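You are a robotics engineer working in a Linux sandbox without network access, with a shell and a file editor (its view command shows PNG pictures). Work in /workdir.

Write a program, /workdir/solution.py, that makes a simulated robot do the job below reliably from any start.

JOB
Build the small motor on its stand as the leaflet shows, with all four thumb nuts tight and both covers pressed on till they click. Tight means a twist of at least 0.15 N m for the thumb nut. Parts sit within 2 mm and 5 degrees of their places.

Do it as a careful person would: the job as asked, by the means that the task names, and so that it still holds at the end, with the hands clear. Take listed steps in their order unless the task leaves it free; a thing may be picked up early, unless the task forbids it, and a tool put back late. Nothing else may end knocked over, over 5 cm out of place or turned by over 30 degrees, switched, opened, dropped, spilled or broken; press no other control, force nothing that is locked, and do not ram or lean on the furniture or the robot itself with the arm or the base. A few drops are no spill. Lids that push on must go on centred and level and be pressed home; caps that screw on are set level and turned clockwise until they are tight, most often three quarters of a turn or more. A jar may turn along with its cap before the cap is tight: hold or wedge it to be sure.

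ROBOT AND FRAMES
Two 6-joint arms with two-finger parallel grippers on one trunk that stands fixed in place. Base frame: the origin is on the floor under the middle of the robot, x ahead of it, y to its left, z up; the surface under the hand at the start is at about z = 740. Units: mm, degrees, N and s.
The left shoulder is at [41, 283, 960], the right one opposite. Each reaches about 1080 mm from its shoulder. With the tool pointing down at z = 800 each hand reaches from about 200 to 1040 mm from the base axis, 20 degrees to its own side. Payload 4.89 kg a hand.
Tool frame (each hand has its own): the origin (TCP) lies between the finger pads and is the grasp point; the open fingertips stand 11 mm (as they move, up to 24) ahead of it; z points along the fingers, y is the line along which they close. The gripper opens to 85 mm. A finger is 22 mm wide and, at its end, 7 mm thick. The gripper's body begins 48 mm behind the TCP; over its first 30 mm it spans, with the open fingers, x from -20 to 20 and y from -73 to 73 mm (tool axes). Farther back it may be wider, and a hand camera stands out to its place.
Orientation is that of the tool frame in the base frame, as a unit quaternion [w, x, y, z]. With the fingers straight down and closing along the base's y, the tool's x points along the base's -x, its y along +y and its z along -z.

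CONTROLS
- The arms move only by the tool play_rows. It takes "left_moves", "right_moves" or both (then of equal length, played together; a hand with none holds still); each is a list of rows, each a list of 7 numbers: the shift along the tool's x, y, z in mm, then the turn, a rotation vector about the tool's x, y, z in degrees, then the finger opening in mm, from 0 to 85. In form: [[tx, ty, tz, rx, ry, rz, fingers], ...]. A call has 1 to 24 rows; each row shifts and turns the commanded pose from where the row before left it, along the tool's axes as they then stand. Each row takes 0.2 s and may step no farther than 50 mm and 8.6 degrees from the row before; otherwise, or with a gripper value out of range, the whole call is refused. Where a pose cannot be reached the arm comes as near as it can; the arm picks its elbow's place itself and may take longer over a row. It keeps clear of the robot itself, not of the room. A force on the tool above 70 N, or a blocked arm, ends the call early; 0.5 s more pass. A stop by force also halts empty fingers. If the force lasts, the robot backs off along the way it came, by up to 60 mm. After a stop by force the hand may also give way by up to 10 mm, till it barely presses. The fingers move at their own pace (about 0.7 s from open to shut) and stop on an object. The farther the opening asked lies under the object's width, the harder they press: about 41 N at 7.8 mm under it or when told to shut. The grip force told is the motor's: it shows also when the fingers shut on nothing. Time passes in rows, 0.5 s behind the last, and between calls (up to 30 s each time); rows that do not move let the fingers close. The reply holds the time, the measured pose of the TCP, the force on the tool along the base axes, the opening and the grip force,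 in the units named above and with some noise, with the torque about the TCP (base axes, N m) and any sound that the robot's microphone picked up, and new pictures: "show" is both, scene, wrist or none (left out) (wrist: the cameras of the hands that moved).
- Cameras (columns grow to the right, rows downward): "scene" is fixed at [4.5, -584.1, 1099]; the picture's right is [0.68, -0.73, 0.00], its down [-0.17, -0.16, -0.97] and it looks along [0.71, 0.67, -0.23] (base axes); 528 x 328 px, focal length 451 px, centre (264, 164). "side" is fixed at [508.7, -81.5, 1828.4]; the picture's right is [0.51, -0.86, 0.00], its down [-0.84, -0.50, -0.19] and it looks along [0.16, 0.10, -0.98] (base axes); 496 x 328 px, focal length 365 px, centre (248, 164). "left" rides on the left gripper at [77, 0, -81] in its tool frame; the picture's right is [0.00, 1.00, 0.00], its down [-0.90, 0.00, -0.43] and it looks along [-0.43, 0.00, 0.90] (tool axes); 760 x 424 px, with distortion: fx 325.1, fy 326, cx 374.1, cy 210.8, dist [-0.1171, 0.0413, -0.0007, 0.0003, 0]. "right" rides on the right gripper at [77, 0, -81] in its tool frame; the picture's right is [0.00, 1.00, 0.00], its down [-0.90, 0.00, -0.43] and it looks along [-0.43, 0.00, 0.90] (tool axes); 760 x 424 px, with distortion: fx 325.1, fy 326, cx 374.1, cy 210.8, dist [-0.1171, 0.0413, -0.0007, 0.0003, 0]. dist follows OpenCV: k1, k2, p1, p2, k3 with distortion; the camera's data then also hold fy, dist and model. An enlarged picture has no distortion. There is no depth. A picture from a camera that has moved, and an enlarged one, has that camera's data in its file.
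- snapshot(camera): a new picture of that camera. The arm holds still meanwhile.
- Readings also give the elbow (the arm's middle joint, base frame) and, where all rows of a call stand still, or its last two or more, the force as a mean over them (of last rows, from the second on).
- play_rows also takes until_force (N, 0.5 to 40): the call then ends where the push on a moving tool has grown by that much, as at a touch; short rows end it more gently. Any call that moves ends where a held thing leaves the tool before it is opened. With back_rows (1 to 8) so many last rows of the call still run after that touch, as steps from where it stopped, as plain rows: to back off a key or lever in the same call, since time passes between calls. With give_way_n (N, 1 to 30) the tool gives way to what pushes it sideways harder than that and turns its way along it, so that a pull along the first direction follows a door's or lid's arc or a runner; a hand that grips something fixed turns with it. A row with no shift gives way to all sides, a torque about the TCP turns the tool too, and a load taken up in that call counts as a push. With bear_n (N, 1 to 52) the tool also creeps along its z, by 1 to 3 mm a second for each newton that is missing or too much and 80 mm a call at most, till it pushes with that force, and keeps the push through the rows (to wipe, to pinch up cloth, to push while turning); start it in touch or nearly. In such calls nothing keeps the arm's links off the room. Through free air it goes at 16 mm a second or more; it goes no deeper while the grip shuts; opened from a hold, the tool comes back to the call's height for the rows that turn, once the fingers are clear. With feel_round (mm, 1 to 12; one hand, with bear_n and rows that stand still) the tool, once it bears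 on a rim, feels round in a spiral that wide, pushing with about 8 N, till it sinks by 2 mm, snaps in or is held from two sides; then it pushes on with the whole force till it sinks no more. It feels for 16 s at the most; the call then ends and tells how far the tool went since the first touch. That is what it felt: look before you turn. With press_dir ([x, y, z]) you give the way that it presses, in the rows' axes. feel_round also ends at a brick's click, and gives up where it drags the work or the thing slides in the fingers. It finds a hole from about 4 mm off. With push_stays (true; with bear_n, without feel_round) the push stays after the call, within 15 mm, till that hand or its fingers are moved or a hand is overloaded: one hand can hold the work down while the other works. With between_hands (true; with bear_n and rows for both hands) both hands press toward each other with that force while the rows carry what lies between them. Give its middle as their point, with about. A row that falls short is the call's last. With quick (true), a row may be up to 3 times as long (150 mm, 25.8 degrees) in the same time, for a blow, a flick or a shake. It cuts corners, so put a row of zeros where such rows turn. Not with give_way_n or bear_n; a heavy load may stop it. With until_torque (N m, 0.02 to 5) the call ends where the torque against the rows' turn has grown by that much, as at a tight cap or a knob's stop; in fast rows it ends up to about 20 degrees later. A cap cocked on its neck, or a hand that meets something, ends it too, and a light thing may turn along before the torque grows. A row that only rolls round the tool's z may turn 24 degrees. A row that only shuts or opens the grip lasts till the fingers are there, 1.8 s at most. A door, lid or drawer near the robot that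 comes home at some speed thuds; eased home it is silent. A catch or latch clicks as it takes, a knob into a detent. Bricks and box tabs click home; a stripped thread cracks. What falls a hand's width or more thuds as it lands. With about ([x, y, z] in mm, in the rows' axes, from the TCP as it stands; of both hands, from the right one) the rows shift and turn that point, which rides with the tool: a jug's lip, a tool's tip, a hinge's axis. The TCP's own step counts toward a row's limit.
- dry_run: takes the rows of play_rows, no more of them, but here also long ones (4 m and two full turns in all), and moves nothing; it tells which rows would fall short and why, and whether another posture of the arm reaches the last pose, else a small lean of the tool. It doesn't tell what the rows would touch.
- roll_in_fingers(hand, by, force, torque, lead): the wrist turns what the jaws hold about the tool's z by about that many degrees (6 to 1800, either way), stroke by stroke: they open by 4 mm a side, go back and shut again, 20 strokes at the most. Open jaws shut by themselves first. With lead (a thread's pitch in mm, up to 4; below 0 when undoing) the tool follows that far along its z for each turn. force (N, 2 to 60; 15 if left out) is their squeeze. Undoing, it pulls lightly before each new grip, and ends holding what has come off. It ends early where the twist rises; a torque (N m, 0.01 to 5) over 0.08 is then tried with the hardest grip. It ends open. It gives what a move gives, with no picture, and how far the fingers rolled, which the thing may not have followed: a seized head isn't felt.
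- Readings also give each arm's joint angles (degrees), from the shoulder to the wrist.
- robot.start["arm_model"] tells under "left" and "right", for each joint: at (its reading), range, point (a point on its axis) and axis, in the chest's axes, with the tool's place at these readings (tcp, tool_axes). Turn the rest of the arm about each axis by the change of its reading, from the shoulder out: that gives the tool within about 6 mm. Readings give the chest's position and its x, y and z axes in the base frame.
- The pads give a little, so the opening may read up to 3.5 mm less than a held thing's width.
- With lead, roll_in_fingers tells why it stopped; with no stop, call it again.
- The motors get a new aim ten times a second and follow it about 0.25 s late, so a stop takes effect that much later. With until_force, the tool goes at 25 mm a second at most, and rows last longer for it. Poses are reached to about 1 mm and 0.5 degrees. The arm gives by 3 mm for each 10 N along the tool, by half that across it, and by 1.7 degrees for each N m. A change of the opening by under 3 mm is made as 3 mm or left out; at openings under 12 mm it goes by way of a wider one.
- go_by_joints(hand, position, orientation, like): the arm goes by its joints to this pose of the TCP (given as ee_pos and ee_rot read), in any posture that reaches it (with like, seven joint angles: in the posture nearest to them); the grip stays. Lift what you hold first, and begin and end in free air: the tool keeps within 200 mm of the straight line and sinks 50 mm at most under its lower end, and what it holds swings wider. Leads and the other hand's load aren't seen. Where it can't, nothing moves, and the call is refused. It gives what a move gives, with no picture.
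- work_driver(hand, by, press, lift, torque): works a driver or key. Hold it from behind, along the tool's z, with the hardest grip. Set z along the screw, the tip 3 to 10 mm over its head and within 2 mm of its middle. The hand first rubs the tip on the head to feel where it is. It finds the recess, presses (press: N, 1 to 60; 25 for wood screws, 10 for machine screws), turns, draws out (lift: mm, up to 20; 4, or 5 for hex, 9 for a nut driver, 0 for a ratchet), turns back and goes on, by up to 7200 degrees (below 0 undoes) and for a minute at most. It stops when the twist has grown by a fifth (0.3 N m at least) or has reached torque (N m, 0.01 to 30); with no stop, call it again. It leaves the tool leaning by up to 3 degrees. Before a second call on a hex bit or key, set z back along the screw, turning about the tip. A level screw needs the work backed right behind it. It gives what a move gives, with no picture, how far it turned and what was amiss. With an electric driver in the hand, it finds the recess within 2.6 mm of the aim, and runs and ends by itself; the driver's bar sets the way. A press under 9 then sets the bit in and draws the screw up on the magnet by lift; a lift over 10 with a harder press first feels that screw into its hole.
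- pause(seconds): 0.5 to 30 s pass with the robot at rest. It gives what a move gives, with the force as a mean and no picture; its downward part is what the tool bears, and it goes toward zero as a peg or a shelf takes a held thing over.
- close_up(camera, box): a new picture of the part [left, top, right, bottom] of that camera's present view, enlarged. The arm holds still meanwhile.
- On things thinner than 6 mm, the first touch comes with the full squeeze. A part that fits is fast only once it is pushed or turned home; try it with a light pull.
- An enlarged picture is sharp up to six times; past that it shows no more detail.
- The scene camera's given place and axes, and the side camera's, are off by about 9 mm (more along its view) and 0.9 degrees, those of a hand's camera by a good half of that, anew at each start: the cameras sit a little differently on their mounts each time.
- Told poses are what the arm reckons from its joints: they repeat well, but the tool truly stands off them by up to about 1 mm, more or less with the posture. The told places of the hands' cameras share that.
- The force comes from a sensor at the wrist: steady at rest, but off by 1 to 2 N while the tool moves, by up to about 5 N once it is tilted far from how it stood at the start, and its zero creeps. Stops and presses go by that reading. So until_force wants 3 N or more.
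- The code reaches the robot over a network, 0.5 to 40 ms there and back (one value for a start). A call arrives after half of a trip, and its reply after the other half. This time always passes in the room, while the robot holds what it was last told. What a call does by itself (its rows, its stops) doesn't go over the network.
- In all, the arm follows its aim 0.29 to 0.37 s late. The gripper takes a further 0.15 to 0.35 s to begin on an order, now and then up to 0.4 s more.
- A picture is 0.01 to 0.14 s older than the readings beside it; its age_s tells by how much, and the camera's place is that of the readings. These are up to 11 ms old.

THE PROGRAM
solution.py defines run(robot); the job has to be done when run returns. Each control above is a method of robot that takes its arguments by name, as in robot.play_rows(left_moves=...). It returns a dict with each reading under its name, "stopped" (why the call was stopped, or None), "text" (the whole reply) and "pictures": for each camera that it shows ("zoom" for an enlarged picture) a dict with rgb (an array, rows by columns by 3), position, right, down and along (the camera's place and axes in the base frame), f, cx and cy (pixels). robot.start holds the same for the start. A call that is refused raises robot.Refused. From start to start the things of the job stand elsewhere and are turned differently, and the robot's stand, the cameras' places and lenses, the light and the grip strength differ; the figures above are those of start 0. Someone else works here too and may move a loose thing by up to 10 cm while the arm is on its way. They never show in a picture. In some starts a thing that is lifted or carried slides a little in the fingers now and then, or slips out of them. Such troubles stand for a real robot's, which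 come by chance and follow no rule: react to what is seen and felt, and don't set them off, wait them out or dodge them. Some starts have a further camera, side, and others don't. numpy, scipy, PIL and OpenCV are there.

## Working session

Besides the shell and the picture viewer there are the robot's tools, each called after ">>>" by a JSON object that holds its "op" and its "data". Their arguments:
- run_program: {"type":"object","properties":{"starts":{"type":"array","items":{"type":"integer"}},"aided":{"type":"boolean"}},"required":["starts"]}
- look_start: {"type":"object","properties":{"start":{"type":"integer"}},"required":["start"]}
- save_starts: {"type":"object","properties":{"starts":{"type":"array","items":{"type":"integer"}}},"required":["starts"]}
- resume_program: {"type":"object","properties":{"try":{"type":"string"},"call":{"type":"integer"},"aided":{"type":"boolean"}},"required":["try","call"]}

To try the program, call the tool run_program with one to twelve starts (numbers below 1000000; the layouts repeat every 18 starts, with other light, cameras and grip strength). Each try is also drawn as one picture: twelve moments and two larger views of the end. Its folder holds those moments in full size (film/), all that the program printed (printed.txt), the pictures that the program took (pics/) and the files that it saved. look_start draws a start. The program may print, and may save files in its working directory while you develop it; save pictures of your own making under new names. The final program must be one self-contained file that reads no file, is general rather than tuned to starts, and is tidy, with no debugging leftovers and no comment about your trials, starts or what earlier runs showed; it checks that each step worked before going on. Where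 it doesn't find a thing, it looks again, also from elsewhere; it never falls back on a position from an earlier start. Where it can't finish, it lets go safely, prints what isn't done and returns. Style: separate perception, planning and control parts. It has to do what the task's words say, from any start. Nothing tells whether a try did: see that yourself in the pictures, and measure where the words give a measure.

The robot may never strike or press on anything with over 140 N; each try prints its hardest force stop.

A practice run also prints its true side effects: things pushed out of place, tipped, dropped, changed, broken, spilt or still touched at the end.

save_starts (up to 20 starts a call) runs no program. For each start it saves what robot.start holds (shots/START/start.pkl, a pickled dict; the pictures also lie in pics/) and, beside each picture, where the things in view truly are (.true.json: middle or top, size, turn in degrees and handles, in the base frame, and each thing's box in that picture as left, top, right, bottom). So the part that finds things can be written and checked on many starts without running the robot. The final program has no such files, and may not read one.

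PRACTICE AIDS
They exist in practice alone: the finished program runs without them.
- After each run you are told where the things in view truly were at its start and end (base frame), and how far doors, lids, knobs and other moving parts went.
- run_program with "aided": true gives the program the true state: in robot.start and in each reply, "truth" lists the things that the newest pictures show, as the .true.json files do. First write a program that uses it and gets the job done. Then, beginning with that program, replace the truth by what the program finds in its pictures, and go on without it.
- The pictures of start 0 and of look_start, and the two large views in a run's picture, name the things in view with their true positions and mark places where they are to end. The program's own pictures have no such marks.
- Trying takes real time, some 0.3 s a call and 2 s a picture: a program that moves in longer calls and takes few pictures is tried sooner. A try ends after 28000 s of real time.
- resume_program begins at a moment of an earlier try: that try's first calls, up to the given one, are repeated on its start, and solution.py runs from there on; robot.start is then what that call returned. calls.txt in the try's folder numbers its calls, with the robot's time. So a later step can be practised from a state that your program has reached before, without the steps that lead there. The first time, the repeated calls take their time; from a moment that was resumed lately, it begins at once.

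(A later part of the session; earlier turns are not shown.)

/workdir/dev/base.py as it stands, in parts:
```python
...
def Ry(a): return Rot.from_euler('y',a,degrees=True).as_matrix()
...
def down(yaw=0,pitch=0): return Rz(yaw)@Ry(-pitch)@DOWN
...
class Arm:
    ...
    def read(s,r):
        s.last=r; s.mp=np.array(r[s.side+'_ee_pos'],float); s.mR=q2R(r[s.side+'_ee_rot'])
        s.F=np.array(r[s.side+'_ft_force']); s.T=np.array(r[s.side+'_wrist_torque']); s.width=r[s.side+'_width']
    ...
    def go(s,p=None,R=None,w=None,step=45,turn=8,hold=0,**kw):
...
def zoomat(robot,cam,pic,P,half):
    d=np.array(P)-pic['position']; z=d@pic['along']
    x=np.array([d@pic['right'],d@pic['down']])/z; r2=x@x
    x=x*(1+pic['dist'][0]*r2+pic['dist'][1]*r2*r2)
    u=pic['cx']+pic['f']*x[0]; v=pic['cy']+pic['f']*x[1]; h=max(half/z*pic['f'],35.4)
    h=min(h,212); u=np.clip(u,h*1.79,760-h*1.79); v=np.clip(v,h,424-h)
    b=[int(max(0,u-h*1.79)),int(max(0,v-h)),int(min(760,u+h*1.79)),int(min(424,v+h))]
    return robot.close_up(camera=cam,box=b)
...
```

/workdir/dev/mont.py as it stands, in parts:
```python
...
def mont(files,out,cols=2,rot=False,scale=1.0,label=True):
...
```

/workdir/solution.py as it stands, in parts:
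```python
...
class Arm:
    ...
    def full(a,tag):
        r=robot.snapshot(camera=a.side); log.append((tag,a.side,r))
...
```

View /workdir/v/m.png

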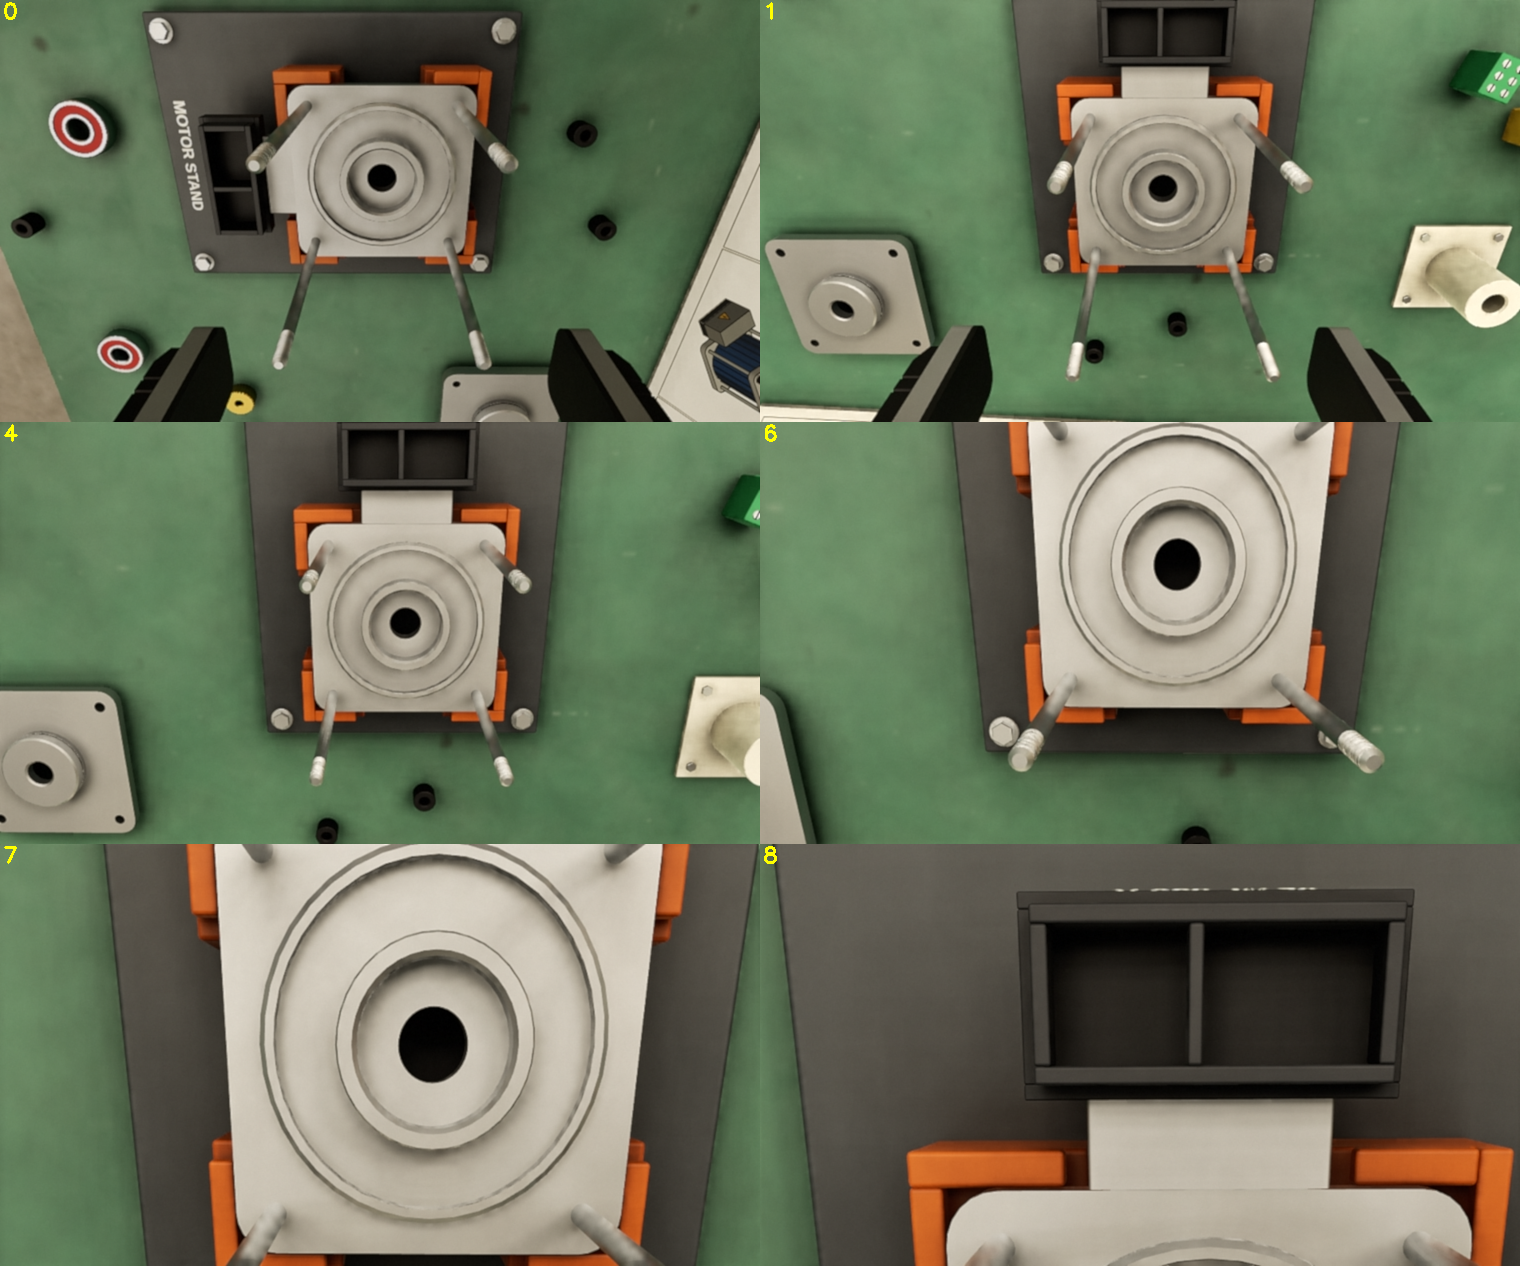

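```bash
cd /workdir; mkdir -p dev/src; cat > dev/src/10_geometry.py <<'E'
"""Builds the small motor on its stand, step by step as its leaflet shows.

Perception fits edge models of the parts to pictures of the hand cameras, planning picks the arm
and the grip for each part, and control moves the arms and feels each part home.
Units: mm, degrees, N, in the robot's base frame unless said otherwise.
"""
import itertools
from dataclasses import dataclass, field

import cv2
import numpy as np
from scipy import ndimage
from scipy.spatial.transform import Rotation

# =================================================================================================
# Geometry
# =================================================================================================

UP = np.array([0.0, 0.0, 1.0])
TABLE_Z = 740.0


def vec(*values):
    return np.array(values, float)


def turn(x=0.0, y=0.0, z=0.0):
    """The rotation matrix of a rotation vector given in degrees."""
    return cv2.Rodrigues(np.radians(vec(x, y, z)))[0]


def turn_vector(R):
    return np.degrees(Rotation.from_matrix(R).as_rotvec())


def wrap(angle, period=360.0):
    return (angle + period / 2) % period - period / 2


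def unit(v):
    return v / np.maximum(np.linalg.norm(v, axis=-1, keepdims=True), 1e-9)


class Pose:
    """A frame: its origin p and its axes, the columns of R."""

    def __init__(self, p=(0, 0, 0), R=None):
        self.p = np.array(p, float)
        self.R = np.eye(3) if R is None else R

    def __matmul__(self, other):
        return Pose(self.apply(other.p), self.R @ other.R)

    def apply(self, points):
        return np.asarray(points, float) @ self.R.T + self.p

    def local(self, points):
        return (np.asarray(points, float) - self.p) @ self.R

    def inverse(self):
        return Pose(-self.p @ self.R, self.R.T)

    def shifted(self, shift):
        return Pose(self.p + shift, self.R)

    def raised(self, height):
        return self.shifted(UP * height)

    def nudged(self, step):
        """Shifted by step[:3] and turned by step[3:] about its origin, along the parent's axes."""
        return Pose(self.p + step[:3], turn(*step[3:6]) @ self.R)

    @property
    def yaw(self):
        return float(np.degrees(np.arctan2(self.R[1, 0], self.R[0, 0])))

    @property
    def tilt(self):
        return float(np.degrees(np.arccos(np.clip(self.R[2, 2], -1, 1))))


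def upright(p, yaw=0.0):
    return Pose(p, turn(z=yaw))


def hand_down(yaw=0.0, lean=0.0):
    """Tool axes with the fingers down, the camera looking toward yaw and the tips leant that way."""
    return turn(z=yaw) @ turn(y=180.0 - lean)


def hand_yaw(R):
    return float(np.degrees(np.arctan2(-R[0, 1], R[1, 1])))


def fingertip(opening):
    """How far the fingertips stand ahead of the TCP; the linkage swings them out as they shut."""
    return np.sqrt(57.5 ** 2 - (opening / 2 - 5.5) ** 2) - 33.0


# =================================================================================================
# Shapes: solids that know their own edges and what they hide
# =================================================================================================

def ring(radius, z, at=(0, 0), arc=(0, 360)):
    """Points and tangents along a level circle."""
    count = int(np.clip(radius * 5, 28, 110) * (arc[1] - arc[0]) / 360) + 1
    a = np.radians(arc[0] + (arc[1] - arc[0]) * (np.arange(count) + 0.5) / count)
    c, s = np.cos(a), np.sin(a)
    return np.column_stack([at[0] + radius * c, at[1] + radius * s, z + 0 * a, -s, c, 0 * a])


def line(a, b, spacing=1.5):
    """Points and tangents along a straight edge."""
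    a, b = vec(*a), vec(*b)
    count = max(3, int(np.linalg.norm(b - a) / spacing))
    t = (np.arange(count)[:, None] + 0.5) / count
    return np.hstack([a + t * (b - a), np.tile(unit(b - a), (count, 1))])


def frame(half_x, half_y, z, at=(0, 0), corner=0.0, spacing=1.5):
    """Points and tangents round a level rectangle, with rounded corners if they are large."""
    x, y, edges = half_x - corner, half_y - corner, []
    for s in (-1, 1):
        edges.append(line((at[0] - x, at[1] + s * half_y, z), (at[0] + x, at[1] + s * half_y, z), spacing))
        edges.append(line((at[0] + s * half_x, at[1] - y, z), (at[0] + s * half_x, at[1] + y, z), spacing))
    if corner > 3:
        for k, (sx, sy) in enumerate([(1, 1), (-1, 1), (-1, -1), (1, -1)]):
            edges.append(ring(corner, z, (at[0] + sx * x, at[1] + sy * y), (90 * k, 90 * k + 90)))
    return np.vstack(edges)


@dataclass
class Tube:
    """An upright cylinder, perhaps bored; with outline, its two sides count as edges."""
    radius: float
    low: float
    high: float
    bore: float = 0.0
    at: tuple = (0.0, 0.0)
    outline: bool = False

    def holds(self, p, margin):
        r2 = (p[..., 0] - self.at[0]) ** 2 + (p[..., 1] - self.at[1]) ** 2
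        inside = (r2 < (self.radius + margin) ** 2) & (r2 >= max(self.bore - margin, 0) ** 2 * (self.bore > 0))
        return inside & (p[..., 2] > self.low - margin) & (p[..., 2] < self.high + margin)

    def sides(self, eye):
        d = eye[:2] - self.at
        if not self.outline or np.hypot(*d) < self.radius + 8:
            return []
        toward, half = np.arctan2(d[1], d[0]), np.arccos(self.radius / np.hypot(*d))
        feet = [self.at + self.radius * vec(np.cos(a), np.sin(a)) for a in (toward - half, toward + half)]
        spacing = max(0.6, (self.high - self.low) / 24)
        return [line((*f, self.low + 0.8), (*f, self.high - 0.8), spacing) for f in feet]


@dataclass
class Block:
    """An upright box."""
    half_x: float
    half_y: float
    low: float
    high: float
    at: tuple = (0.0, 0.0)
    corner: float = 0.0

    def holds(self, p, margin):
        dx = np.maximum(np.abs(p[..., 0] - self.at[0]) - self.half_x + self.corner + 1, 0)
        dy = np.maximum(np.abs(p[..., 1] - self.at[1]) - self.half_y + self.corner + 1, 0)
        inside = dx * dx + dy * dy < (self.corner + 1 + margin) ** 2
        return inside & (p[..., 2] > self.low - margin) & (p[..., 2] < self.high + margin)

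    def sides(self, eye):
        return []


class Shape:
    """Edges to look for in a picture, and the solids that may hide them."""

    def __init__(self, edges=(), solids=()):
        self.edges, self.solids = list(edges), list(solids)

    def __add__(self, other):
        return Shape(self.edges + other.edges, self.solids + other.solids)

    def samples(self, eye):
        return np.vstack(self.edges + [e for solid in self.solids for e in solid.sides(eye)])

    def holds(self, points, margin=0.0):
        inside = np.zeros(points.shape[:-1], bool)
        for solid in self.solids:
            inside |= solid.holds(points, margin)
        return inside
E
cat > dev/src/30_vision.py <<'E'

# =================================================================================================
# Perception: pictures and edge fitting
# =================================================================================================

class View:
    """One picture with its camera. The camera's told pose is put right by the mount's offset."""

    def __init__(self, picture, mount=None):
        self.rgb = picture["rgb"]
        axes = np.column_stack([picture["right"], picture["down"], picture["along"]])
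        self.told = Pose(picture["position"], Rotation.from_matrix(axes).as_matrix())
        self.pose = self.told @ (mount or Pose())
        self.focal = vec(picture["f"], picture.get("fy", picture["f"]))
        self.centre = vec(picture["cx"], picture["cy"]) - 0.5
        self.dist = picture.get("dist")
        self.screens = []  # (shape, pose) of what else stands in the picture
        self._levels = {}

    def project(self, points, pose=None):
        q = (pose or self.pose).local(points)
        xy = q[..., :2] / np.maximum(q[..., 2:], 1.0)
        if self.dist is not None:
            r2 = np.minimum((xy * xy).sum(-1, keepdims=True), 4.0)
            xy = xy * (1 + r2 * (self.dist[0] + r2 * self.dist[1]))
        return xy * self.focal + self.centre

    def rays(self, pixels):
        xy = bent = (np.asarray(pixels, float) - self.centre) / self.focal
        for _ in range(8 if self.dist is not None else 0):
            r2 = (xy * xy).sum(-1, keepdims=True)
            xy = bent / (1 + r2 * (self.dist[0] + r2 * self.dist[1]))
        return np.concatenate([xy, np.ones_like(xy[..., :1])], -1) @ self.pose.R.T

    def on_level(self, pixels, z):
        rays = self.rays(pixels)
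        return self.pose.p + rays * (z - self.pose.p[2]) / np.minimum(rays[..., 2:], -1e-3)

    def shows(self, pixels, border=2):
        height, width = self.rgb.shape[:2]
        return ((pixels > border) & (pixels < (width - 1 - border, height - 1 - border))).all(-1)

    def scale(self, point):
        """Pixels per mm at a point."""
        return self.focal[0] / max(self.pose.local(point)[2], 20.0)

    def tones(self, blur):
        """The picture in tones that weigh dark and bright edges alike, blurred by so many pixels."""
        blur = round(max(blur, 0.7) * 2) / 2
        if blur not in self._levels:
            self._levels[blur] = cv2.GaussianBlur(np.sqrt(self.rgb.astype(np.float32) + 6), (0, 0), blur)
        return self._levels[blur]


def read_pixels(image, pixels):
    flat = pixels.reshape(-1, 2).astype(np.float32)
    padded = np.resize(flat, (-(-len(flat) // 512) * 512, 2)).reshape(-1, 512, 2)
    values = cv2.remap(image, padded, None, cv2.INTER_LINEAR, borderMode=cv2.BORDER_REPLICATE)
    return values.reshape(-1, *image.shape[2:])[:len(flat)].reshape(*pixels.shape[:-1], *image.shape[2:])


RAY_STEPS = np.concatenate([np.arange(0.5, 8, 0.7), np.arange(8, 150, 2.5)])


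def unhidden(view, points, screens, margin):
    rays = points[:, None] + unit(view.pose.p - points)[:, None] * RAY_STEPS[:, None]
    before_camera = RAY_STEPS < np.linalg.norm(view.pose.p - points, axis=1)[:, None] - 25
    hidden = np.zeros(len(points), bool)
    for shape, pose in screens:
        hidden |= (shape.holds(pose.local(rays), margin) & before_camera).any(1)
    return ~hidden


def edges_in_view(view, shape, pose):
    """The shape's edge points that the view can see, in the shape's frame, with their normals in the picture."""
    samples = shape.samples(pose.local(view.pose.p))
    points = pose.apply(samples[:, :3])
    pixels = view.project(points)
    along = view.project(pose.apply(samples[:, :3] + 0.1 * samples[:, 3:])) - pixels
    keep = view.shows(pixels, 4) & (np.linalg.norm(along, axis=1) > 0.025 * view.scale(pose.p))
    keep[keep] = unhidden(view, points[keep], [(shape, pose)], -0.35)
    keep[keep] = unhidden(view, points[keep], view.screens, 0.3)
    return samples[keep, :3], unit(along[keep])[:, ::-1] * (1, -1)


EDGE_LEVEL = 0.55  # the step in tone that counts as half an edge


def edge_scores(view, points, normals, poses, blur):
    """For each pose, how well the picture's edges lie along the given ones, from 0 to 1."""
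    sigma = max(blur * view.scale(poses[0].p), 1.0)
    image = view.tones(sigma)
    stride = max(1, len(points) // 260)
    points, normals = points[::stride], normals[::stride]
    pixels = view.project(np.stack([pose.apply(points) for pose in poses]))

    def step(direction):
        change = read_pixels(image, pixels + direction * sigma) - read_pixels(image, pixels - direction * sigma)
        return np.sqrt(np.einsum("...k,...k", change, change))

    strength = np.maximum(step(normals) - step(normals[:, ::-1] * (1, -1)), 0)
    return (strength / (strength + EDGE_LEVEL) * view.shows(pixels)).mean(1)


def search(view, shape, guess, reach, step, yaws=(0.0,), axes=None):
    """The pose near guess, on a grid of level shifts and turns, whose edges match the picture best."""
    axes = np.eye(3)[:2] if axes is None else axes
    grid = np.arange(-np.ceil(reach / step), np.ceil(reach / step) + 1) * step
    shifts = [vec(a, b) @ axes for a in grid for b in grid if np.hypot(a, b) <= reach + step / 2]
    best = (0.0, guess)
    for yaw in yaws:
        turned = guess.nudged(vec(0, 0, 0, 0, 0, yaw))
        points, normals = edges_in_view(view, shape, turned)
        if len(points) >= 12:
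            poses = [turned.shifted(shift) for shift in shifts]
            scores = edge_scores(view, points, normals, poses, 0.55 * step)
            best = max(best, (scores.max(), poses[scores.argmax()]), key=lambda found: found[0])
    return best[1], best[0]


def nearest_edges(view, pixels, normals, window):
    """Along each normal, the offset in pixels of the likeliest edge within the window, and its weight."""
    sigma = max(window / 5, 0.9)
    spacing = sigma / 2
    count = int(window / spacing) + 3
    offsets = np.arange(-count, count + 1) * spacing
    across = pixels[:, None] + normals[:, None] * offsets[:, None]
    aside = normals[:, None, ::-1] * (1, -1) * max(1.5, sigma)
    profile = sum(read_pixels(view.tones(sigma), across + k * aside) for k in (-1, 0, 1)) / 3
    strength = np.linalg.norm(profile[:, 2:] - profile[:, :-2], axis=2) * 2
    before, middle, after = strength[:, :-2], strength[:, 1:-1], strength[:, 2:]
    offsets = offsets[2:-2]
    merit = middle * (middle >= before) * (middle > after) * np.exp(-0.5 * (offsets / (0.6 * window)) ** 2)
    rows, k = np.arange(len(pixels)), merit.argmax(1)
    a, b, c = before[rows, k], middle[rows, k], after[rows, k]
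    found = offsets[k] + spacing * np.clip(0.5 * (a - c) / np.minimum(a - 2 * b + c, -1e-6), -0.5, 0.5)
    return found, (merit[rows, k] > 0) * b * b / (b * b + EDGE_LEVEL ** 2)


@dataclass
class Fit:
    values: np.ndarray
    support: float  # the share of the visible edges that were found in their place
    count: int
    pose: Pose = None


def fit_edges(scene, spread, windows):
    """Finds the values for which scene(values), a list of (view, camera pose, shape, pose), matches the pictures.

    spread is how far each value may be expected from zero; windows are the search widths in mm.
    """
    spread = np.asarray(spread, float)
    values, free = np.zeros(len(spread)), np.flatnonzero(spread)
    support, count = 0.0, 0
    for window in windows:
        matches = []
        for view, camera, shape, pose in scene(values):
            view.pose = camera
            points, normals = edges_in_view(view, shape, pose)
            if len(points) == 0:
                return Fit(values, 0.0, 0)
            pixels, scale = view.project(pose.apply(points)), view.scale(pose.p)
            offsets, weights = nearest_edges(view, pixels, normals, max(window * scale, 2.0))
            matches.append((points, normals, pixels + normals * offsets[:, None], weights, scale))

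        def misses(x):
            return np.concatenate([((view.project(pose.apply(points), camera) - found) * normals).sum(1) / scale
                                   for (view, camera, _, pose), (points, normals, found, _, scale)
                                   in zip(scene(x), matches)])

        weights = np.concatenate([m[3] for m in matches])
        grain = np.concatenate([np.full(len(m[0]), max(window / 4, 0.45 / m[4])) for m in matches])
        miss = misses(values)
        slope = np.column_stack([(misses(values + 0.01 * np.eye(len(values))[k]) - miss) * 100 for k in free])
        change = np.zeros(len(free))
        for _ in range(5):
            w = weights / (1 + ((miss + slope @ change) / grain) ** 2) / (3 * grain) ** 2
            change = -np.linalg.solve((slope.T * w) @ slope + np.diag(spread[free] ** -2),
                                      slope.T @ (w * miss) + values[free] / spread[free] ** 2)
        values[free] += change
        support = float(np.mean((weights > 0.25) & (np.abs(miss + slope @ change) < 2 * grain)))
        count = len(miss)
    for view, camera, _, _ in scene(values):
        view.pose = camera
    return Fit(values, support, count)


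FINE = (1.2, 0.8, 0.5, 0.5)


def fit_pose(views, shape, guess, spread, windows=FINE):
    """Refines a pose; spread gives the doubt in x, y, z and in the turns about them (0 holds one fixed)."""
    fit = fit_edges(lambda x: [(v, v.pose, shape, guess.nudged(x)) for v in views], spread, windows)
    fit.pose = guess.nudged(fit.values)
    return fit
E
cat > dev/lib.py <<'E'
import glob,pickle,sys,os,json
sys.path.insert(0,'/workdir/dev')
from mont import mont
for f in sorted(glob.glob('/workdir/dev/src/*.py')): exec(compile(open(f).read(),f,'exec'))
np.set_printoptions(precision=2,suppress=True,linewidth=170)
def loadpic(path):
    d=json.load(open(path[:-4]+'.json')); d={k:(np.array(v) if isinstance(v,list) else v) for k,v in d.items()}
    d['rgb']=cv2.imread(path)[...,::-1].copy(); return d
def draw(view,items,crop=None,zoom=1,gain=1):
    im=np.clip(view.rgb[...,::-1]*float(gain),0,255).astype('u1')
    im=cv2.resize(im,None,fx=zoom,fy=zoom,interpolation=cv2.INTER_CUBIC); allp=[]
    for shape,pose in items:
        P,N=edges_in_view(view,shape,pose); px=(view.project(pose.apply(P))+.5)*zoom-.5; allp.append(px)
        for u in px: cv2.circle(im,(int(u[0]*16),int(u[1]*16)),12,(255,0,255),-1,cv2.LINE_AA,4)
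    if crop and len(np.vstack(allp)):
        a=np.vstack(allp); lo=np.maximum(a.min(0)-crop,0).astype(int); hi=(a.max(0)+crop).astype(int); im=im[lo[1]:hi[1],lo[0]:hi[0]]
    return im
E
cat > dev/cal0.py <<'E'
from lib import *
from scipy.optimize import least_squares
log=pickle.load(open('/workdir/runs/004_start0/log.pkl','rb'))
V=[View(list(r['pictures'].values())[0]) for _,_,r in log]
# hand-picked: centre hole, rod tips (-x+y, +x+y, +x-y, -x-y)
obs={0:[(381,177),None,None,None,None],1:[(402,188),(543,185),(513,377),(314,375),(297,186)],4:[(405,200),(524,165),(507,358),(317,357),(306,167)],6:[(417,142),None,(613,338),(260,338),None]}
obs[0]=[(381,177),(256,164),(510,165),(485,365),(280,364)]
def res(x):
    m=Pose().nudged(x[:6]); out=[]
    c=x[6:9]; b,h,yaw=x[9:12]
    P=upright(c,yaw).apply([(0,0,0),(-b,b,h),(b,b,h),(b,-b,h),(-b,-b,h)])
    for k,o in obs.items():
        for p,u in zip(P,o):
            if u: out+=list(V[k].project(p,V[k].told@m)-u)
    return np.array(out+list(x[:3]/4)+list(x[3:6]))
r=least_squares(res,[0]*6+[750,100,780,35,100,0]); print(r.x,r.fun)
E
cd dev; python3 cal0.py
```

```text
[ -2.17  -2.25  -0.88   0.43  -0.34   0.19 750.37 100.41 779.26  34.76  96.58  -0.3 ] [ 1.13 -0.12 -0.15  1.02 -0.36 -0.02 -0.13 -1.15 -0.01 -0.42  0.09 -0.26  0.99  0.72  0.44 -0.47 -1.56  1.94 -0.89  0.42 -0.24  0.74 -0.51 -1.06  0.24 -0.22 -0.47  1.07
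  1.67 -2.38 -0.77  1.33 -0.57  0.08  1.08 -0.91 -0.54 -0.56 -0.22  0.43 -0.34  0.19]
```

```bash
cd /workdir/dev; cat >> lib.py <<'E'
def heat(views,poses,fn,A,B,blur=0.12,occl=None):
    """score of edges fn(a,b) over a grid; returns array"""
    H=np.zeros((len(B),len(A)))
    for v,pose in zip(views,poses):
        sg=max(blur*v.scale(pose.p),1.0); im=v.tones(sg)
        for j,b in enumerate(B):
            S=np.stack([fn(a,b) for a in A])
            px=v.project(pose.apply(S[...,:3])); t=unit(v.project(pose.apply(S[...,:3]+.1*S[...,3:]))-px); n=t[...,::-1]*(1,-1)
            g=np.linalg.norm(read_pixels(im,px+n*sg*.7)-read_pixels(im,px-n*sg*.7),axis=-1)*v.shows(px)
            H[j]+=(g/(g+.4)).sum(1)/np.maximum(v.shows(px).sum(1),1)
    return H/len(views)
def peaks(H,A,B,n=12):
    m=(H==ndimage.maximum_filter(H,5)); j,i=np.nonzero(m); o=np.argsort(-H[j,i])[:n]
    return ' '.join(f'({A[i[k]]:.2f},{B[j[k]]:.2f}):{H[j[k],i[k]]:.2f}' for k in o)
_a=np.radians(np.arange(0,360,4.))
def circ(r,z): return np.column_stack([r*np.cos(_a),r*np.sin(_a),z+0*_a,-np.sin(_a),np.cos(_a),0*_a])
def sq(h,z,c=10,hy=None):
    t=np.linspace(-1,1,24); o=[]; hy=hy or h
    for s in(-1,1):
        o.append(np.column_stack([t*(h-c),0*t+s*hy,0*t+z,0*t+1,0*t,0*t])); o.append(np.column_stack([0*t+s*h,t*(hy-c),0*t+z,0*t,0*t+1,0*t]))
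    return np.vstack(o)
E
cat > cal1.py <<'E'
from lib import *
import time
log=pickle.load(open('/workdir/runs/004_start0/log.pkl','rb'))
V=[View(list(r['pictures'].values())[0]) for _,_,r in log]
VS=V[:7]+[View(loadpic(f'/workdir/runs/003_start0/pics/{k}_zoom.png')) for k in('011','014','016','020')]
def model(h=44,hr=7.5,hz=0,top=98):
    return Shape([frame(h,h,0,corner=8,spacing=2),ring(hr,hz)],[Block(44,44,-8,0,corner=8)]+[Tube(2.5,0,top,at=(a,b),outline=True) for a in(-35,35) for b in(-35,35)])
m0=Pose().nudged(vec(-2.17,-2.25,-.88,.43,-.34,.19)); s0=upright((750.37,100.41,779.3),-.3)
sh=model()
t=time.time()
f=fit_edges(lambda x:[(v,v.told@m0.nudged(x[:6]),sh,s0.nudged(x[6:])) for v in VS],[4,4,4,1,1,1,3,3,3,0,0,1],(2,1.2,.8,.5,.5))
m=m0.nudged(f.values[:6]); s=s0.nudged(f.values[6:]); print(time.time()-t,f.support,m.p,turn_vector(m.R),s.p,s.yaw)
ps=[]
for v in VS:
    g=fit_pose([v],sh,s,[1,1,1,.0,.0,.5]); print(g.values,round(g.support,2)); ps.append(g.pose)
A=np.arange(5,42,.1);B=np.arange(-4,14,.2)
print('rings',peaks(heat(VS,ps,circ,A,B),A,B,22))
A=np.arange(42,52,.1);B=np.arange(-10,6,.2)
print('sq',peaks(heat(VS,ps,sq,A,B),A,B,6))
A=np.arange(1,3.5,.1);B=np.arange(92,104,.2)
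print('tip',peaks(heat(VS,ps,lambda r,z:np.vstack([circ(r,z)[::4]+(a,b,0,0,0,0) for a in(-35,35) for b in(-35,35)]),A,B),A,B,6))
pickle.dump((m,s),open('cal_left.pkl','wb'))
mont([draw(v,[(sh,p)]) for v,p in list(zip(VS,ps))[7:]],'/workdir/v/m.png',2)
E
python3 cal1.py
```

```text
0.33692312240600586 0.740460010454783 [-1.97 -2.02 -2.42] [ 0.29 -0.3  -0.19] [750.29 100.42 782.27] -0.006023867922172162
[-0.02 -0.08  0.32  0.    0.    0.06] 0.76
[ 0.01  0.32  0.39  0.    0.   -0.01] 0.78
[-0.27 -0.08  0.35  0.    0.   -0.06] 0.83
[ 0.08  0.28  0.45  0.    0.   -0.02] 0.7
[ 0.13  0.04  0.27  0.    0.   -0.01] 0.77
[-0.02 -0.1   0.77  0.    0.    0.02] 0.76
[-0.12 -0.16  0.25  0.    0.    0.03] 0.76
[-0.01 -0.15  0.1   0.    0.    0.02] 0.78
[ 0.17  0.07 -0.13  0.    0.    0.02] 0.78
[ 0.16 -0.06  0.15  0.    0.   -0.01] 0.85
[-0.03  0.01 -0.38  0.    0.    0.01] 0.83
rings (7.10,0.00):0.94 (16.90,5.80):0.73 (17.10,7.60):0.73 (33.70,2.20):0.72 (35.40,2.60):0.72 (35.70,1.40):0.71 (19.90,7.40):0.67 (20.10,6.40):0.66 (34.80,-2.20):0.66 (37.00,0.80):0.65 (34.50,-1.00):0.65 (36.30,-1.80):0.65 (36.80,2.20):0.65 (36.20,-0.60):0.64 (36.50,-0.80):0.64 (15.90,7.40):0.63 (33.20,-0.60):0.62 (34.20,-3.80):0.62 (16.10,-0.20):0.62 (16.00,9.00):0.60 (36.00,4.80):0.59 (18.20,-2.60):0.56
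sq (44.00,-0.00):0.81 (49.90,-3.60):0.52 (49.60,-2.00):0.52 (50.60,-5.60):0.51 (51.20,-6.80):0.50 (51.90,-10.00):0.48
tip (1.60,95.80):0.72 (2.60,93.80):0.67 (2.70,103.00):0.27 (2.30,102.60):0.27 (1.00,103.20):0.26
```

```bash
cd /workdir/dev; cat > dims.py <<'E'
from lib import *
log=pickle.load(open('/workdir/runs/004_start0/log.pkl','rb'))
m,s=pickle.load(open('cal_left.pkl','rb'))
V=[View(list(r['pictures'].values())[0],m if side=='left' else None) for _,side,r in log]
def locate(ids,sh,P,yaw=0,fy=0):
    vs=[V[i] for i in ids]; g=upright(P,yaw); ps=[]
    for v in vs:
        p,sc=search(v,sh,g,8,.7); f=fit_pose([v],sh,p,[1,1,0,0,0,fy]); ps.append(f.pose)
    # triangulate
    A=np.zeros((3,3));b=np.zeros(3); h=sh.edges[0][:,2].mean()
    for v,p in zip(vs,ps):
        d=unit(p.p+UP*h-v.pose.p); M=np.eye(3)-np.outer(d,d); A+=M; b+=M@v.pose.p
    g=Pose(np.linalg.solve(A,b)-UP*h,ps[0].R)
    f=fit_pose(vs,sh,g,[1,1,1,0,0,fy]); print('  at',f.pose.p,round(f.pose.yaw,1),round(f.support,2)); return vs,f.pose
def lathe(name,ids,sh,P,A,B,n=12,blur=.08):
    print(name); vs,p=locate(ids,sh,P); print('  ',peaks(heat(vs,[p]*len(vs),circ,A,B,blur),A,B,n)); return vs,p
if __name__=='__main__':
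    ar=np.arange
    lathe('bearing',[15,16],Shape([ring(13.2,10),ring(8.3,10)]),(582,116,740),ar(4,17,.05),ar(7,11.5,.1),10)
    lathe('stator',[10,11],Shape([ring(39.5,64),ring(36.8,64)]),(737,394,740),ar(18,43,.1),ar(48,66,.2),10,.15)
    lathe('rotor',[12,13,14],Shape([ring(4,132),ring(16,88)]),(570,223,740),ar(3,21,.1),ar(76,134,.2),24,.15)
    lathe('wheel',[25,26],Shape([ring(8.5,14),ring(16.3,1.5)]),(682,-260,740),ar(4,18,.05),ar(-1,16,.1),14)
    lathe('nut',[27,28],Shape([ring(2.7,9.3)]),(731,-155,740),ar(2,11.5,.05),ar(7,12,.1),8)
    lathe('sleeve',[29,30],Shape([ring(2.8,11.5),ring(6,11.7)]),(808,-314,740),ar(2,7,.05),ar(9,14,.1),8)
    print('shield'); vs,p=locate([23,24],Shape([frame(44,44,11,corner=8)]+[ring(3,11,(a,b)) for a in(-35,35) for b in(-35,35)]),(839,-100,740),0,3)
    A=ar(5,21,.1);B=ar(8,26,.2); print(peaks(heat(vs,[p]*2,circ,A,B),A,B,12))
    A=ar(42,46,.1);B=ar(0,14,.2); print(peaks(heat(vs,[p]*2,sq,A,B),A,B,3))
    A=ar(2,4.5,.05);B=ar(8,14,.2); print(peaks(heat(vs,[p]*2,lambda r,z:np.vstack([circ(r,z)[::4]+(a,b,0,0,0,0) for a in(-35,35) for b in(-35,35)]),A,B),A,B,3))
    def lines(vs,p,ax,A,B,lo,hi,n=6):
        t=np.linspace(lo,hi,30)
        fn=(lambda a,z:np.column_stack([0*t+a,t,0*t+z,0*t,0*t+1,0*t])) if ax=='x' else (lambda a,z:np.column_stack([t,0*t+a,0*t+z,0*t+1,0*t,0*t]))
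        return heat(vs,[p]*len(vs),fn,A,B)
    print('cap'); vs,p=locate([19,20],Shape([frame(13,9,25.7)]),(727,309,740),-89,3)
    print('block'); vs,p=locate([21,22],Shape([frame(10,9,24)]),(700,269,740),-19,3)
    A=ar(3,8,.1);B=ar(3,6,.1)
    for z in (24,24.5,25): print(z,peaks(heat(vs,[p]*2,lambda a,b:np.vstack([circ(2,z)[::4]+(i*a,j*b,0,0,0,0) for i in(-1,0,1) for j in(-1,1)]),A,B),A,B,1))
    # top-down rectified pictures
    def rect(v,p,z,hx,hy,k=10):
        X,Y=np.meshgrid(np.arange(hx,-hx,-1/k),np.arange(hy,-hy,-1/k),indexing='ij')
        return read_pixels(v.rgb,v.project(p.apply(np.stack([X,Y,0*X+z],-1))))[...,::-1].copy()
    T=[V[i] for i in(0,2,8,9,3,5)]+[View(loadpic(f'/workdir/runs/003_start0/pics/{k}_zoom.png'),m) for k in('016','020')]
    A=ar(-32,32,.1);B=ar(-10,16,.2); t=np.linspace(-74,-62,20)
    print('tray y',peaks(heat(T,[s]*8,lambda a,z:np.column_stack([t,0*t+a,0*t+z,0*t+1,0*t,0*t]),A,B),A,B,16))
    A=ar(-86,-50,.1); t=np.linspace(-20,20,30)
    print('tray x',peaks(heat(T,[s]*8,lambda a,z:np.column_stack([0*t+a,t,0*t+z,0*t,0*t+1,0*t]),A,B),A,B,16))
E
python3 dims.py
```

```text
bearing
  at [582.26 116.99 737.54] 0.0 0.88
   (13.20,9.90):0.87 (8.55,9.90):0.87 (6.75,10.40):0.87 (8.40,10.40):0.86 (13.30,10.40):0.86 (6.05,9.20):0.83 (15.30,10.40):0.78 (6.85,7.60):0.72 (15.40,7.60):0.70 (16.00,9.50):0.65
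stator
  at [737.58 394.53 737.28] 0.0 0.96
   (36.80,63.80):0.87 (20.80,48.60):0.78 (32.60,57.40):0.77 (20.20,48.00):0.76 (39.50,64.20):0.75 (23.70,58.20):0.75 (33.70,52.80):0.73 (23.20,48.60):0.72 (31.90,56.80):0.72 (31.40,59.20):0.72
rotor
  at [569.74 223.11 738.09] 0.0 0.54
   (3.90,131.80):0.80 (16.50,82.00):0.76 (20.10,76.20):0.74 (19.20,78.20):0.74 (5.10,130.60):0.73 (4.10,129.60):0.72 (5.90,114.40):0.72 (4.40,113.60):0.71 (19.90,77.40):0.70 (18.40,77.20):0.69 (4.60,115.60):0.68 (8.60,94.20):0.68 (9.10,83.00):0.68 (19.60,76.40):0.68 (5.70,116.80):0.67 (19.50,77.00):0.67 (4.60,111.80):0.67 (8.60,82.40):0.65 (5.30,128.60):0.65 (6.10,110.00):0.63 (6.20,109.00):0.63 (8.00,94.20):0.63 (4.00,127.40):0.62 (6.10,92.80):0.61
wheel
  at [ 683.52 -259.81  742.46] 0.0 0.62
   (5.05,14.20):0.73 (8.70,13.90):0.70 (16.45,4.10):0.65 (16.35,4.60):0.65 (16.50,3.50):0.64 (16.55,3.00):0.64 (17.00,1.60):0.63 (16.95,2.10):0.62 (16.45,0.60):0.62 (16.40,1.70):0.61 (16.40,-1.00):0.55 (16.70,-0.70):0.54 (15.55,4.50):0.50 (15.75,7.00):0.50
nut
  at [ 732.72 -154.3   741.17] 0.0 0.79
   (2.85,9.30):0.80 (10.25,10.30):0.66 (10.80,9.50):0.64 (3.55,10.30):0.63 (10.40,9.00):0.55 (2.40,11.90):0.51 (2.95,11.20):0.51 (3.45,8.60):0.47
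sleeve
  at [ 809.69 -313.12  741.71] 0.0 0.74
   (6.10,12.00):0.64 (6.45,11.50):0.61 (2.85,11.20):0.56 (3.55,12.10):0.55 (2.60,13.20):0.39 (3.45,10.60):0.39 (6.65,9.30):0.38 (3.15,9.20):0.38
shield
  at [840.56 -99.51 742.07] -0.3 0.52
(6.80,21.20):0.91 (7.80,22.60):0.72 (6.40,16.40):0.72 (20.00,22.00):0.62 (20.30,20.00):0.56 (20.20,23.20):0.55 (20.90,21.00):0.52 (20.90,16.00):0.43 (20.40,13.60):0.31 (20.90,10.80):0.29 (20.40,9.40):0.25 (14.90,9.60):0.22
(44.10,11.00):0.88 (45.30,6.80):0.73 (45.80,5.20):0.68
(2.65,11.00):0.93
cap
  at [727.24 309.76 737.66] -89.2 0.97
block
  at [700.12 269.49 738.5 ] -19.3 0.66
24 (6.00,4.00):0.67
24.5 (6.00,4.00):0.66
25 (6.00,4.00):0.62
tray y (-3.90,8.80):0.81 (25.10,8.80):0.80 (-1.90,8.80):0.79 (-24.80,8.80):0.77 (-1.90,7.60):0.77 (27.40,8.60):0.77 (-25.00,7.00):0.74 (-27.20,8.60):0.74 (28.20,8.80):0.73 (25.40,7.20):0.73 (27.10,10.00):0.72 (-3.70,6.20):0.70 (-25.70,-4.00):0.67 (-27.80,1.40):0.66 (28.90,5.80):0.65 (-24.80,-2.40):0.63
tray x (-58.00,-3.20):0.87 (-81.80,8.40):0.87 (-60.10,8.00):0.86 (-57.10,0.60):0.85 (-60.10,-10.00):0.82 (-62.60,8.20):0.82 (-82.50,4.60):0.81 (-60.70,4.80):0.79 (-84.60,0.80):0.78 (-62.80,-2.80):0.78 (-59.80,-8.40):0.76 (-58.60,-5.00):0.76 (-58.30,15.40):0.75 (-81.00,10.20):0.75 (-85.20,-2.60):0.75 (-62.60,-1.00):0.75
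```

```bash
cd /workdir
cat dev/base.py > solution.py; cat >> solution.py <<'E'
def run(robot):
    np.set_printoptions(precision=2,suppress=True,linewidth=170)
    L=Arm(robot,'left'); Rr=Arm(robot,'right'); log=[]
    def off(a,tag):
        r=robot.play_rows(**{a.side+'_moves':[[0,0,0,0,0,0,a.w]]*2},show='wrist'); a.read(r); p=r['pictures'][a.side]
        C=np.column_stack([p['right'],p['down'],p['along']]); M=Ry(-25.5)@np.array([[0,-1,0],[1,0,0],[0,0,1.]])
        Rt=C@M.T; tcp=p['position']-Rt@np.array([77,0,-81.])
        print(tag,a.side,'cmd',a.p,'ee-cmd',a.mp-a.p,'cam-ee',tcp-a.mp,'tool',Rt.T@(tcp-a.mp),'rot ee-cmd',Rot.from_matrix(a.mR@a.R.T).as_rotvec(degrees=True),'cam-ee',Rot.from_matrix(Rt@a.mR.T).as_rotvec(degrees=True),a.F,a.T)
    for yaw in (0,90,-90): L.go([600,450,950],down(yaw)); off(L,yaw)
    L.go([850,100,950],down(0)); off(L,'far'); L.go([880,-35,950],down(-20,20)); off(L,'far'); L.go([600,600,800],down(0)) if 0 else None
    L.go([560,450,950],down(0)); L.go([560,450,800]); off(L,'low')
    for d in (0.1,0.1,0.2,0.3,-0.3,-0.1,1,-1):
        a=L.mp.copy(); L.go(L.p+[d,d,d]); b=L.mp.copy(); L.go(); print('step',d,b-a,L.mp-a)
    L.go([520,450,850])
    for w in (85,40,10):
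        r=L.go(w=w,hold=3); log.append((L.width,robot.close_up(camera='left',box=[180,200,580,424]))); print(w,L.width)
    L.go([520,450,775],w=0,hold=3)
    for f in (4,10):
        r=L.go([520,450,755],step=2,until_force=f); print(r['text'][:330].replace('\n','; ')); 
        r=L.go(hold=3); print(L.mp,L.F); L.go(L.p+[0,0,5]); print(L.mp,L.F)
    r=robot.play_rows(left_moves=[[0,0,0,0,0,0,0]]*5,bear_n=10); L.read(r); print(r['text'][:330].replace('\n','; '))
    r=robot.play_rows(left_moves=[[0,0,0,0,0,0,0]]*15,bear_n=10); L.read(r); print(r['text'][:330].replace('\n','; '))
    L.go(hold=3); print(L.mp,L.F)
    r=robot.play_rows(left_moves=[[0,0,-40,0,0,0,85]]*2); L.read(r); print(L.mp)
    print(robot.dry_run(left_moves=[[-470,0,0,0,0,0,85]]))
    for yaw in (0,90): Rr.go([600,-450,950],down(yaw)); off(Rr,yaw)
    pickle.dump(log,open('log.pkl','wb'))
E
```

```text
(no output)
```

>>> {"op": "run_program", "data": {"starts": [0]}}

```text
start 0: the program ran to its end; ended at 70 s after 52 calls; force stops 0; side effects: none; picture: runs/005_start0/film.png
truly, at the start (base frame, mm): ball bearing middle [567.0, -41.0, 745.0], turned 26.0 degrees; finned stator middle [737.0, 394.0, 772.0], turned -17.0 degrees; motor rotor middle [570.0, 223.0, 806.0], turned -127.0 degrees; ball bearing middle [582.0, 116.0, 745.0], turned -163.0 degrees; rear end shield middle [839.0, -100.0, 751.0], turned -90.0 degrees; spacer sleeve middle [808.0, -314.0, 746.0], turned 121.0 degrees; spacer sleeve middle [862.0, 113.0, 746.0], turned -128.0 degrees; spacer sleeve middle [885.0, 56.0, 746.0], turned 59.0 degrees; spacer sleeve middle [533.0, 57.0, 746.0], turned 161.0 degrees; encoder wheel middle [682.0, -260.0, 747.0], turned -139.0 degrees; run capacitor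 middle [727.0, 309.0, 753.0], turned -89.0 degrees; terminal block middle [700.0, 269.0, 752.0], turned -19.0 degrees; thumb nut middle [644.0, -133.0, 745.0], turned 153.0 degrees; thumb nut middle [644.0, -86.0, 745.0], turned 78.0 degrees; thumb nut middle [630.0, -176.0, 745.0], turned -109.0 degrees; thumb nut middle [731.0, -155.0, 745.0], turned -176.0 degrees
truly, at the end (base frame, mm): ball bearing middle [567.0, -41.0, 745.0], turned 26.0 degrees; finned stator middle [737.0, 394.0, 772.0], turned -17.0 degrees; motor rotor middle [570.0, 223.0, 806.0], turned -127.0 degrees; ball bearing middle [582.0, 116.0, 745.0], turned -163.0 degrees; rear end shield middle [839.0, -100.0, 751.0], turned -90.0 degrees; spacer sleeve middle [808.0, -314.0, 746.0], turned 121.0 degrees; spacer sleeve middle [533.0, 57.0, 746.0], turned 161.0 degrees; encoder wheel middle [682.0, -260.0, 747.0], turned -139.0 degrees; run capacitor middle [727.0, 309.0, 753.0], turned -89.0 degrees; terminal block middle [700.0, 269.0, 752.0], turned -19.0 degrees; thumb nut middle [644.0, -133.0, 745.0], turned 153.0 degrees; thumb nut middle [644.0, -86.0, 745.0], turned 78.0 degrees; thumb nut middle [630.0, -176.0, 745.0], turned -109.0 degrees; thumb nut middle [731.0, -155.0, 745.0], turned -176.0 degrees; encoder cover middle [558.0, -230.0, 758.0], turned 62.0 degrees; terminal box lid middle [638.0, 355.0, 753.0], turned -35.0 degrees
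0; left_grasp_force: 33.0; left_joint angles: [-20.6, 22.2, 0.0, 130.3, 152.5, 89.9, -21.0]; left_elbow: [213.0, 470.1, 1353.0]; right_ee_pos: [553.2, -285.6, 1107.9]
[520.5 450.  763.5] [-0.9  0.2  0.3]
[520.3 449.7 768.2] [-0.6 -0.5 -0.3]
STOP stopped in row 5 (left hand): the force on the tool changed by as much as was asked; the commanded pose now lies on the row's line, as far along as the tool got
t: 52.8; left_ee_pos: [520.1, 449.5, 763.6]; left_ee_rot: [0.0, 0.004, 1.0, -0.001]; left_ft_force: [-0.1, 0.1, 0.5]; left_wrist_torque: [-0.03, -0.04, 0.02]; left_width: 0.0; left_grasp_force: 33.0; left_joint angles: [-20.6, 22.2, 0.0, 130.3, 152.5, 90.0, -21.0]; left_elbow: [212.9, 469.8, 1354.1]; right_ee_pos: [553.2, -285.7, 1107.9]
[520.1 449.6 763.6] [-0.3  0.1  0. ]
[520.  449.6 768.8] [-0.5  0.3  0.2]
t: 56.7; left_ee_pos: [520.3, 449.7, 763.6]; left_ee_rot: [0.0, 0.004, 1.0, 0.0]; left_ft_force: [-2.0, -0.8, 8.8]; left_mean force: [-1.77, -0.76, 7.09]; left_wrist_torque: [0.03, 0.06, -0.01]; left_width: 0.0; left_grasp_force: 33.0; left_joint angles: [-20.6, 22.3, 0.0, 130.3, 152.5, 90.0, -21.0]; left_elbow: [212.8, 469.9, 1353.0]; ri
t: 60.3; left_ee_pos: [520.3, 449.7, 763.6]; left_ee_rot: [0.0, 0.004, 1.0, 0.0]; left_ft_force: [-2.5, -1.1, 11.1]; left_mean force: [-2.41, -1.09, 10.13]; left_wrist_torque: [0.04, 0.08, -0.01]; left_width: 0.0; left_grasp_force: 32.7; left_joint angles: [-20.6, 22.3, 0.0, 130.3, 152.5, 90.0, -21.0]; left_elbow: [212.8, 469.9, 1353.0]; 
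[520.3 449.7 763.6] [-2.7 -1.2 11.1]
[519.5 449.3 839.8]
{'stopped': None, 'text': 'left hand would fall short: row 1 (row 1: joint 3 at its end (1 is at the shoulder); short by 12.0 mm and 0.0 degrees; no clear posture reaches the last pose from here; it does with the tool turned by [21.0, -21.0, 0.0] degrees about the base axes)', 'left hand would fall short': 'row 1 (row 1: joint 3 at its end (1 is at the shoulder); short by 12.0 mm and 0.0 degrees; no clear posture reaches the last pose from here; it does with the tool turned by [21.0, -21.0, 0.0] degrees about the base axes)', 'pictures': {}}
0 right cmd [ 600. -450.  950.] ee-cmd [ 0.1 -0.1  0. ] cam-ee [ 0.67 -0.18  1.47] tool [-0.67 -0.18 -1.47] rot ee-cmd [0. 0. 0.] cam-ee [ 0.08 -0.05 -0.07] [0.1 0.3 0.2] [-0.03  0.02 -0.02]
90 right cmd [ 600. -450.  950.] ee-cmd [0.2 0.1 0. ] cam-ee [ 0.71 -0.16  1.34] tool [ 0.15 -0.71 -1.34] rot ee-cmd [ 0.    0.16 -0.08] cam-ee [ 0.1  -0.13 -0.03] [-0.1  0.5  0.4] [-0.09 -0.02  0.01]
```

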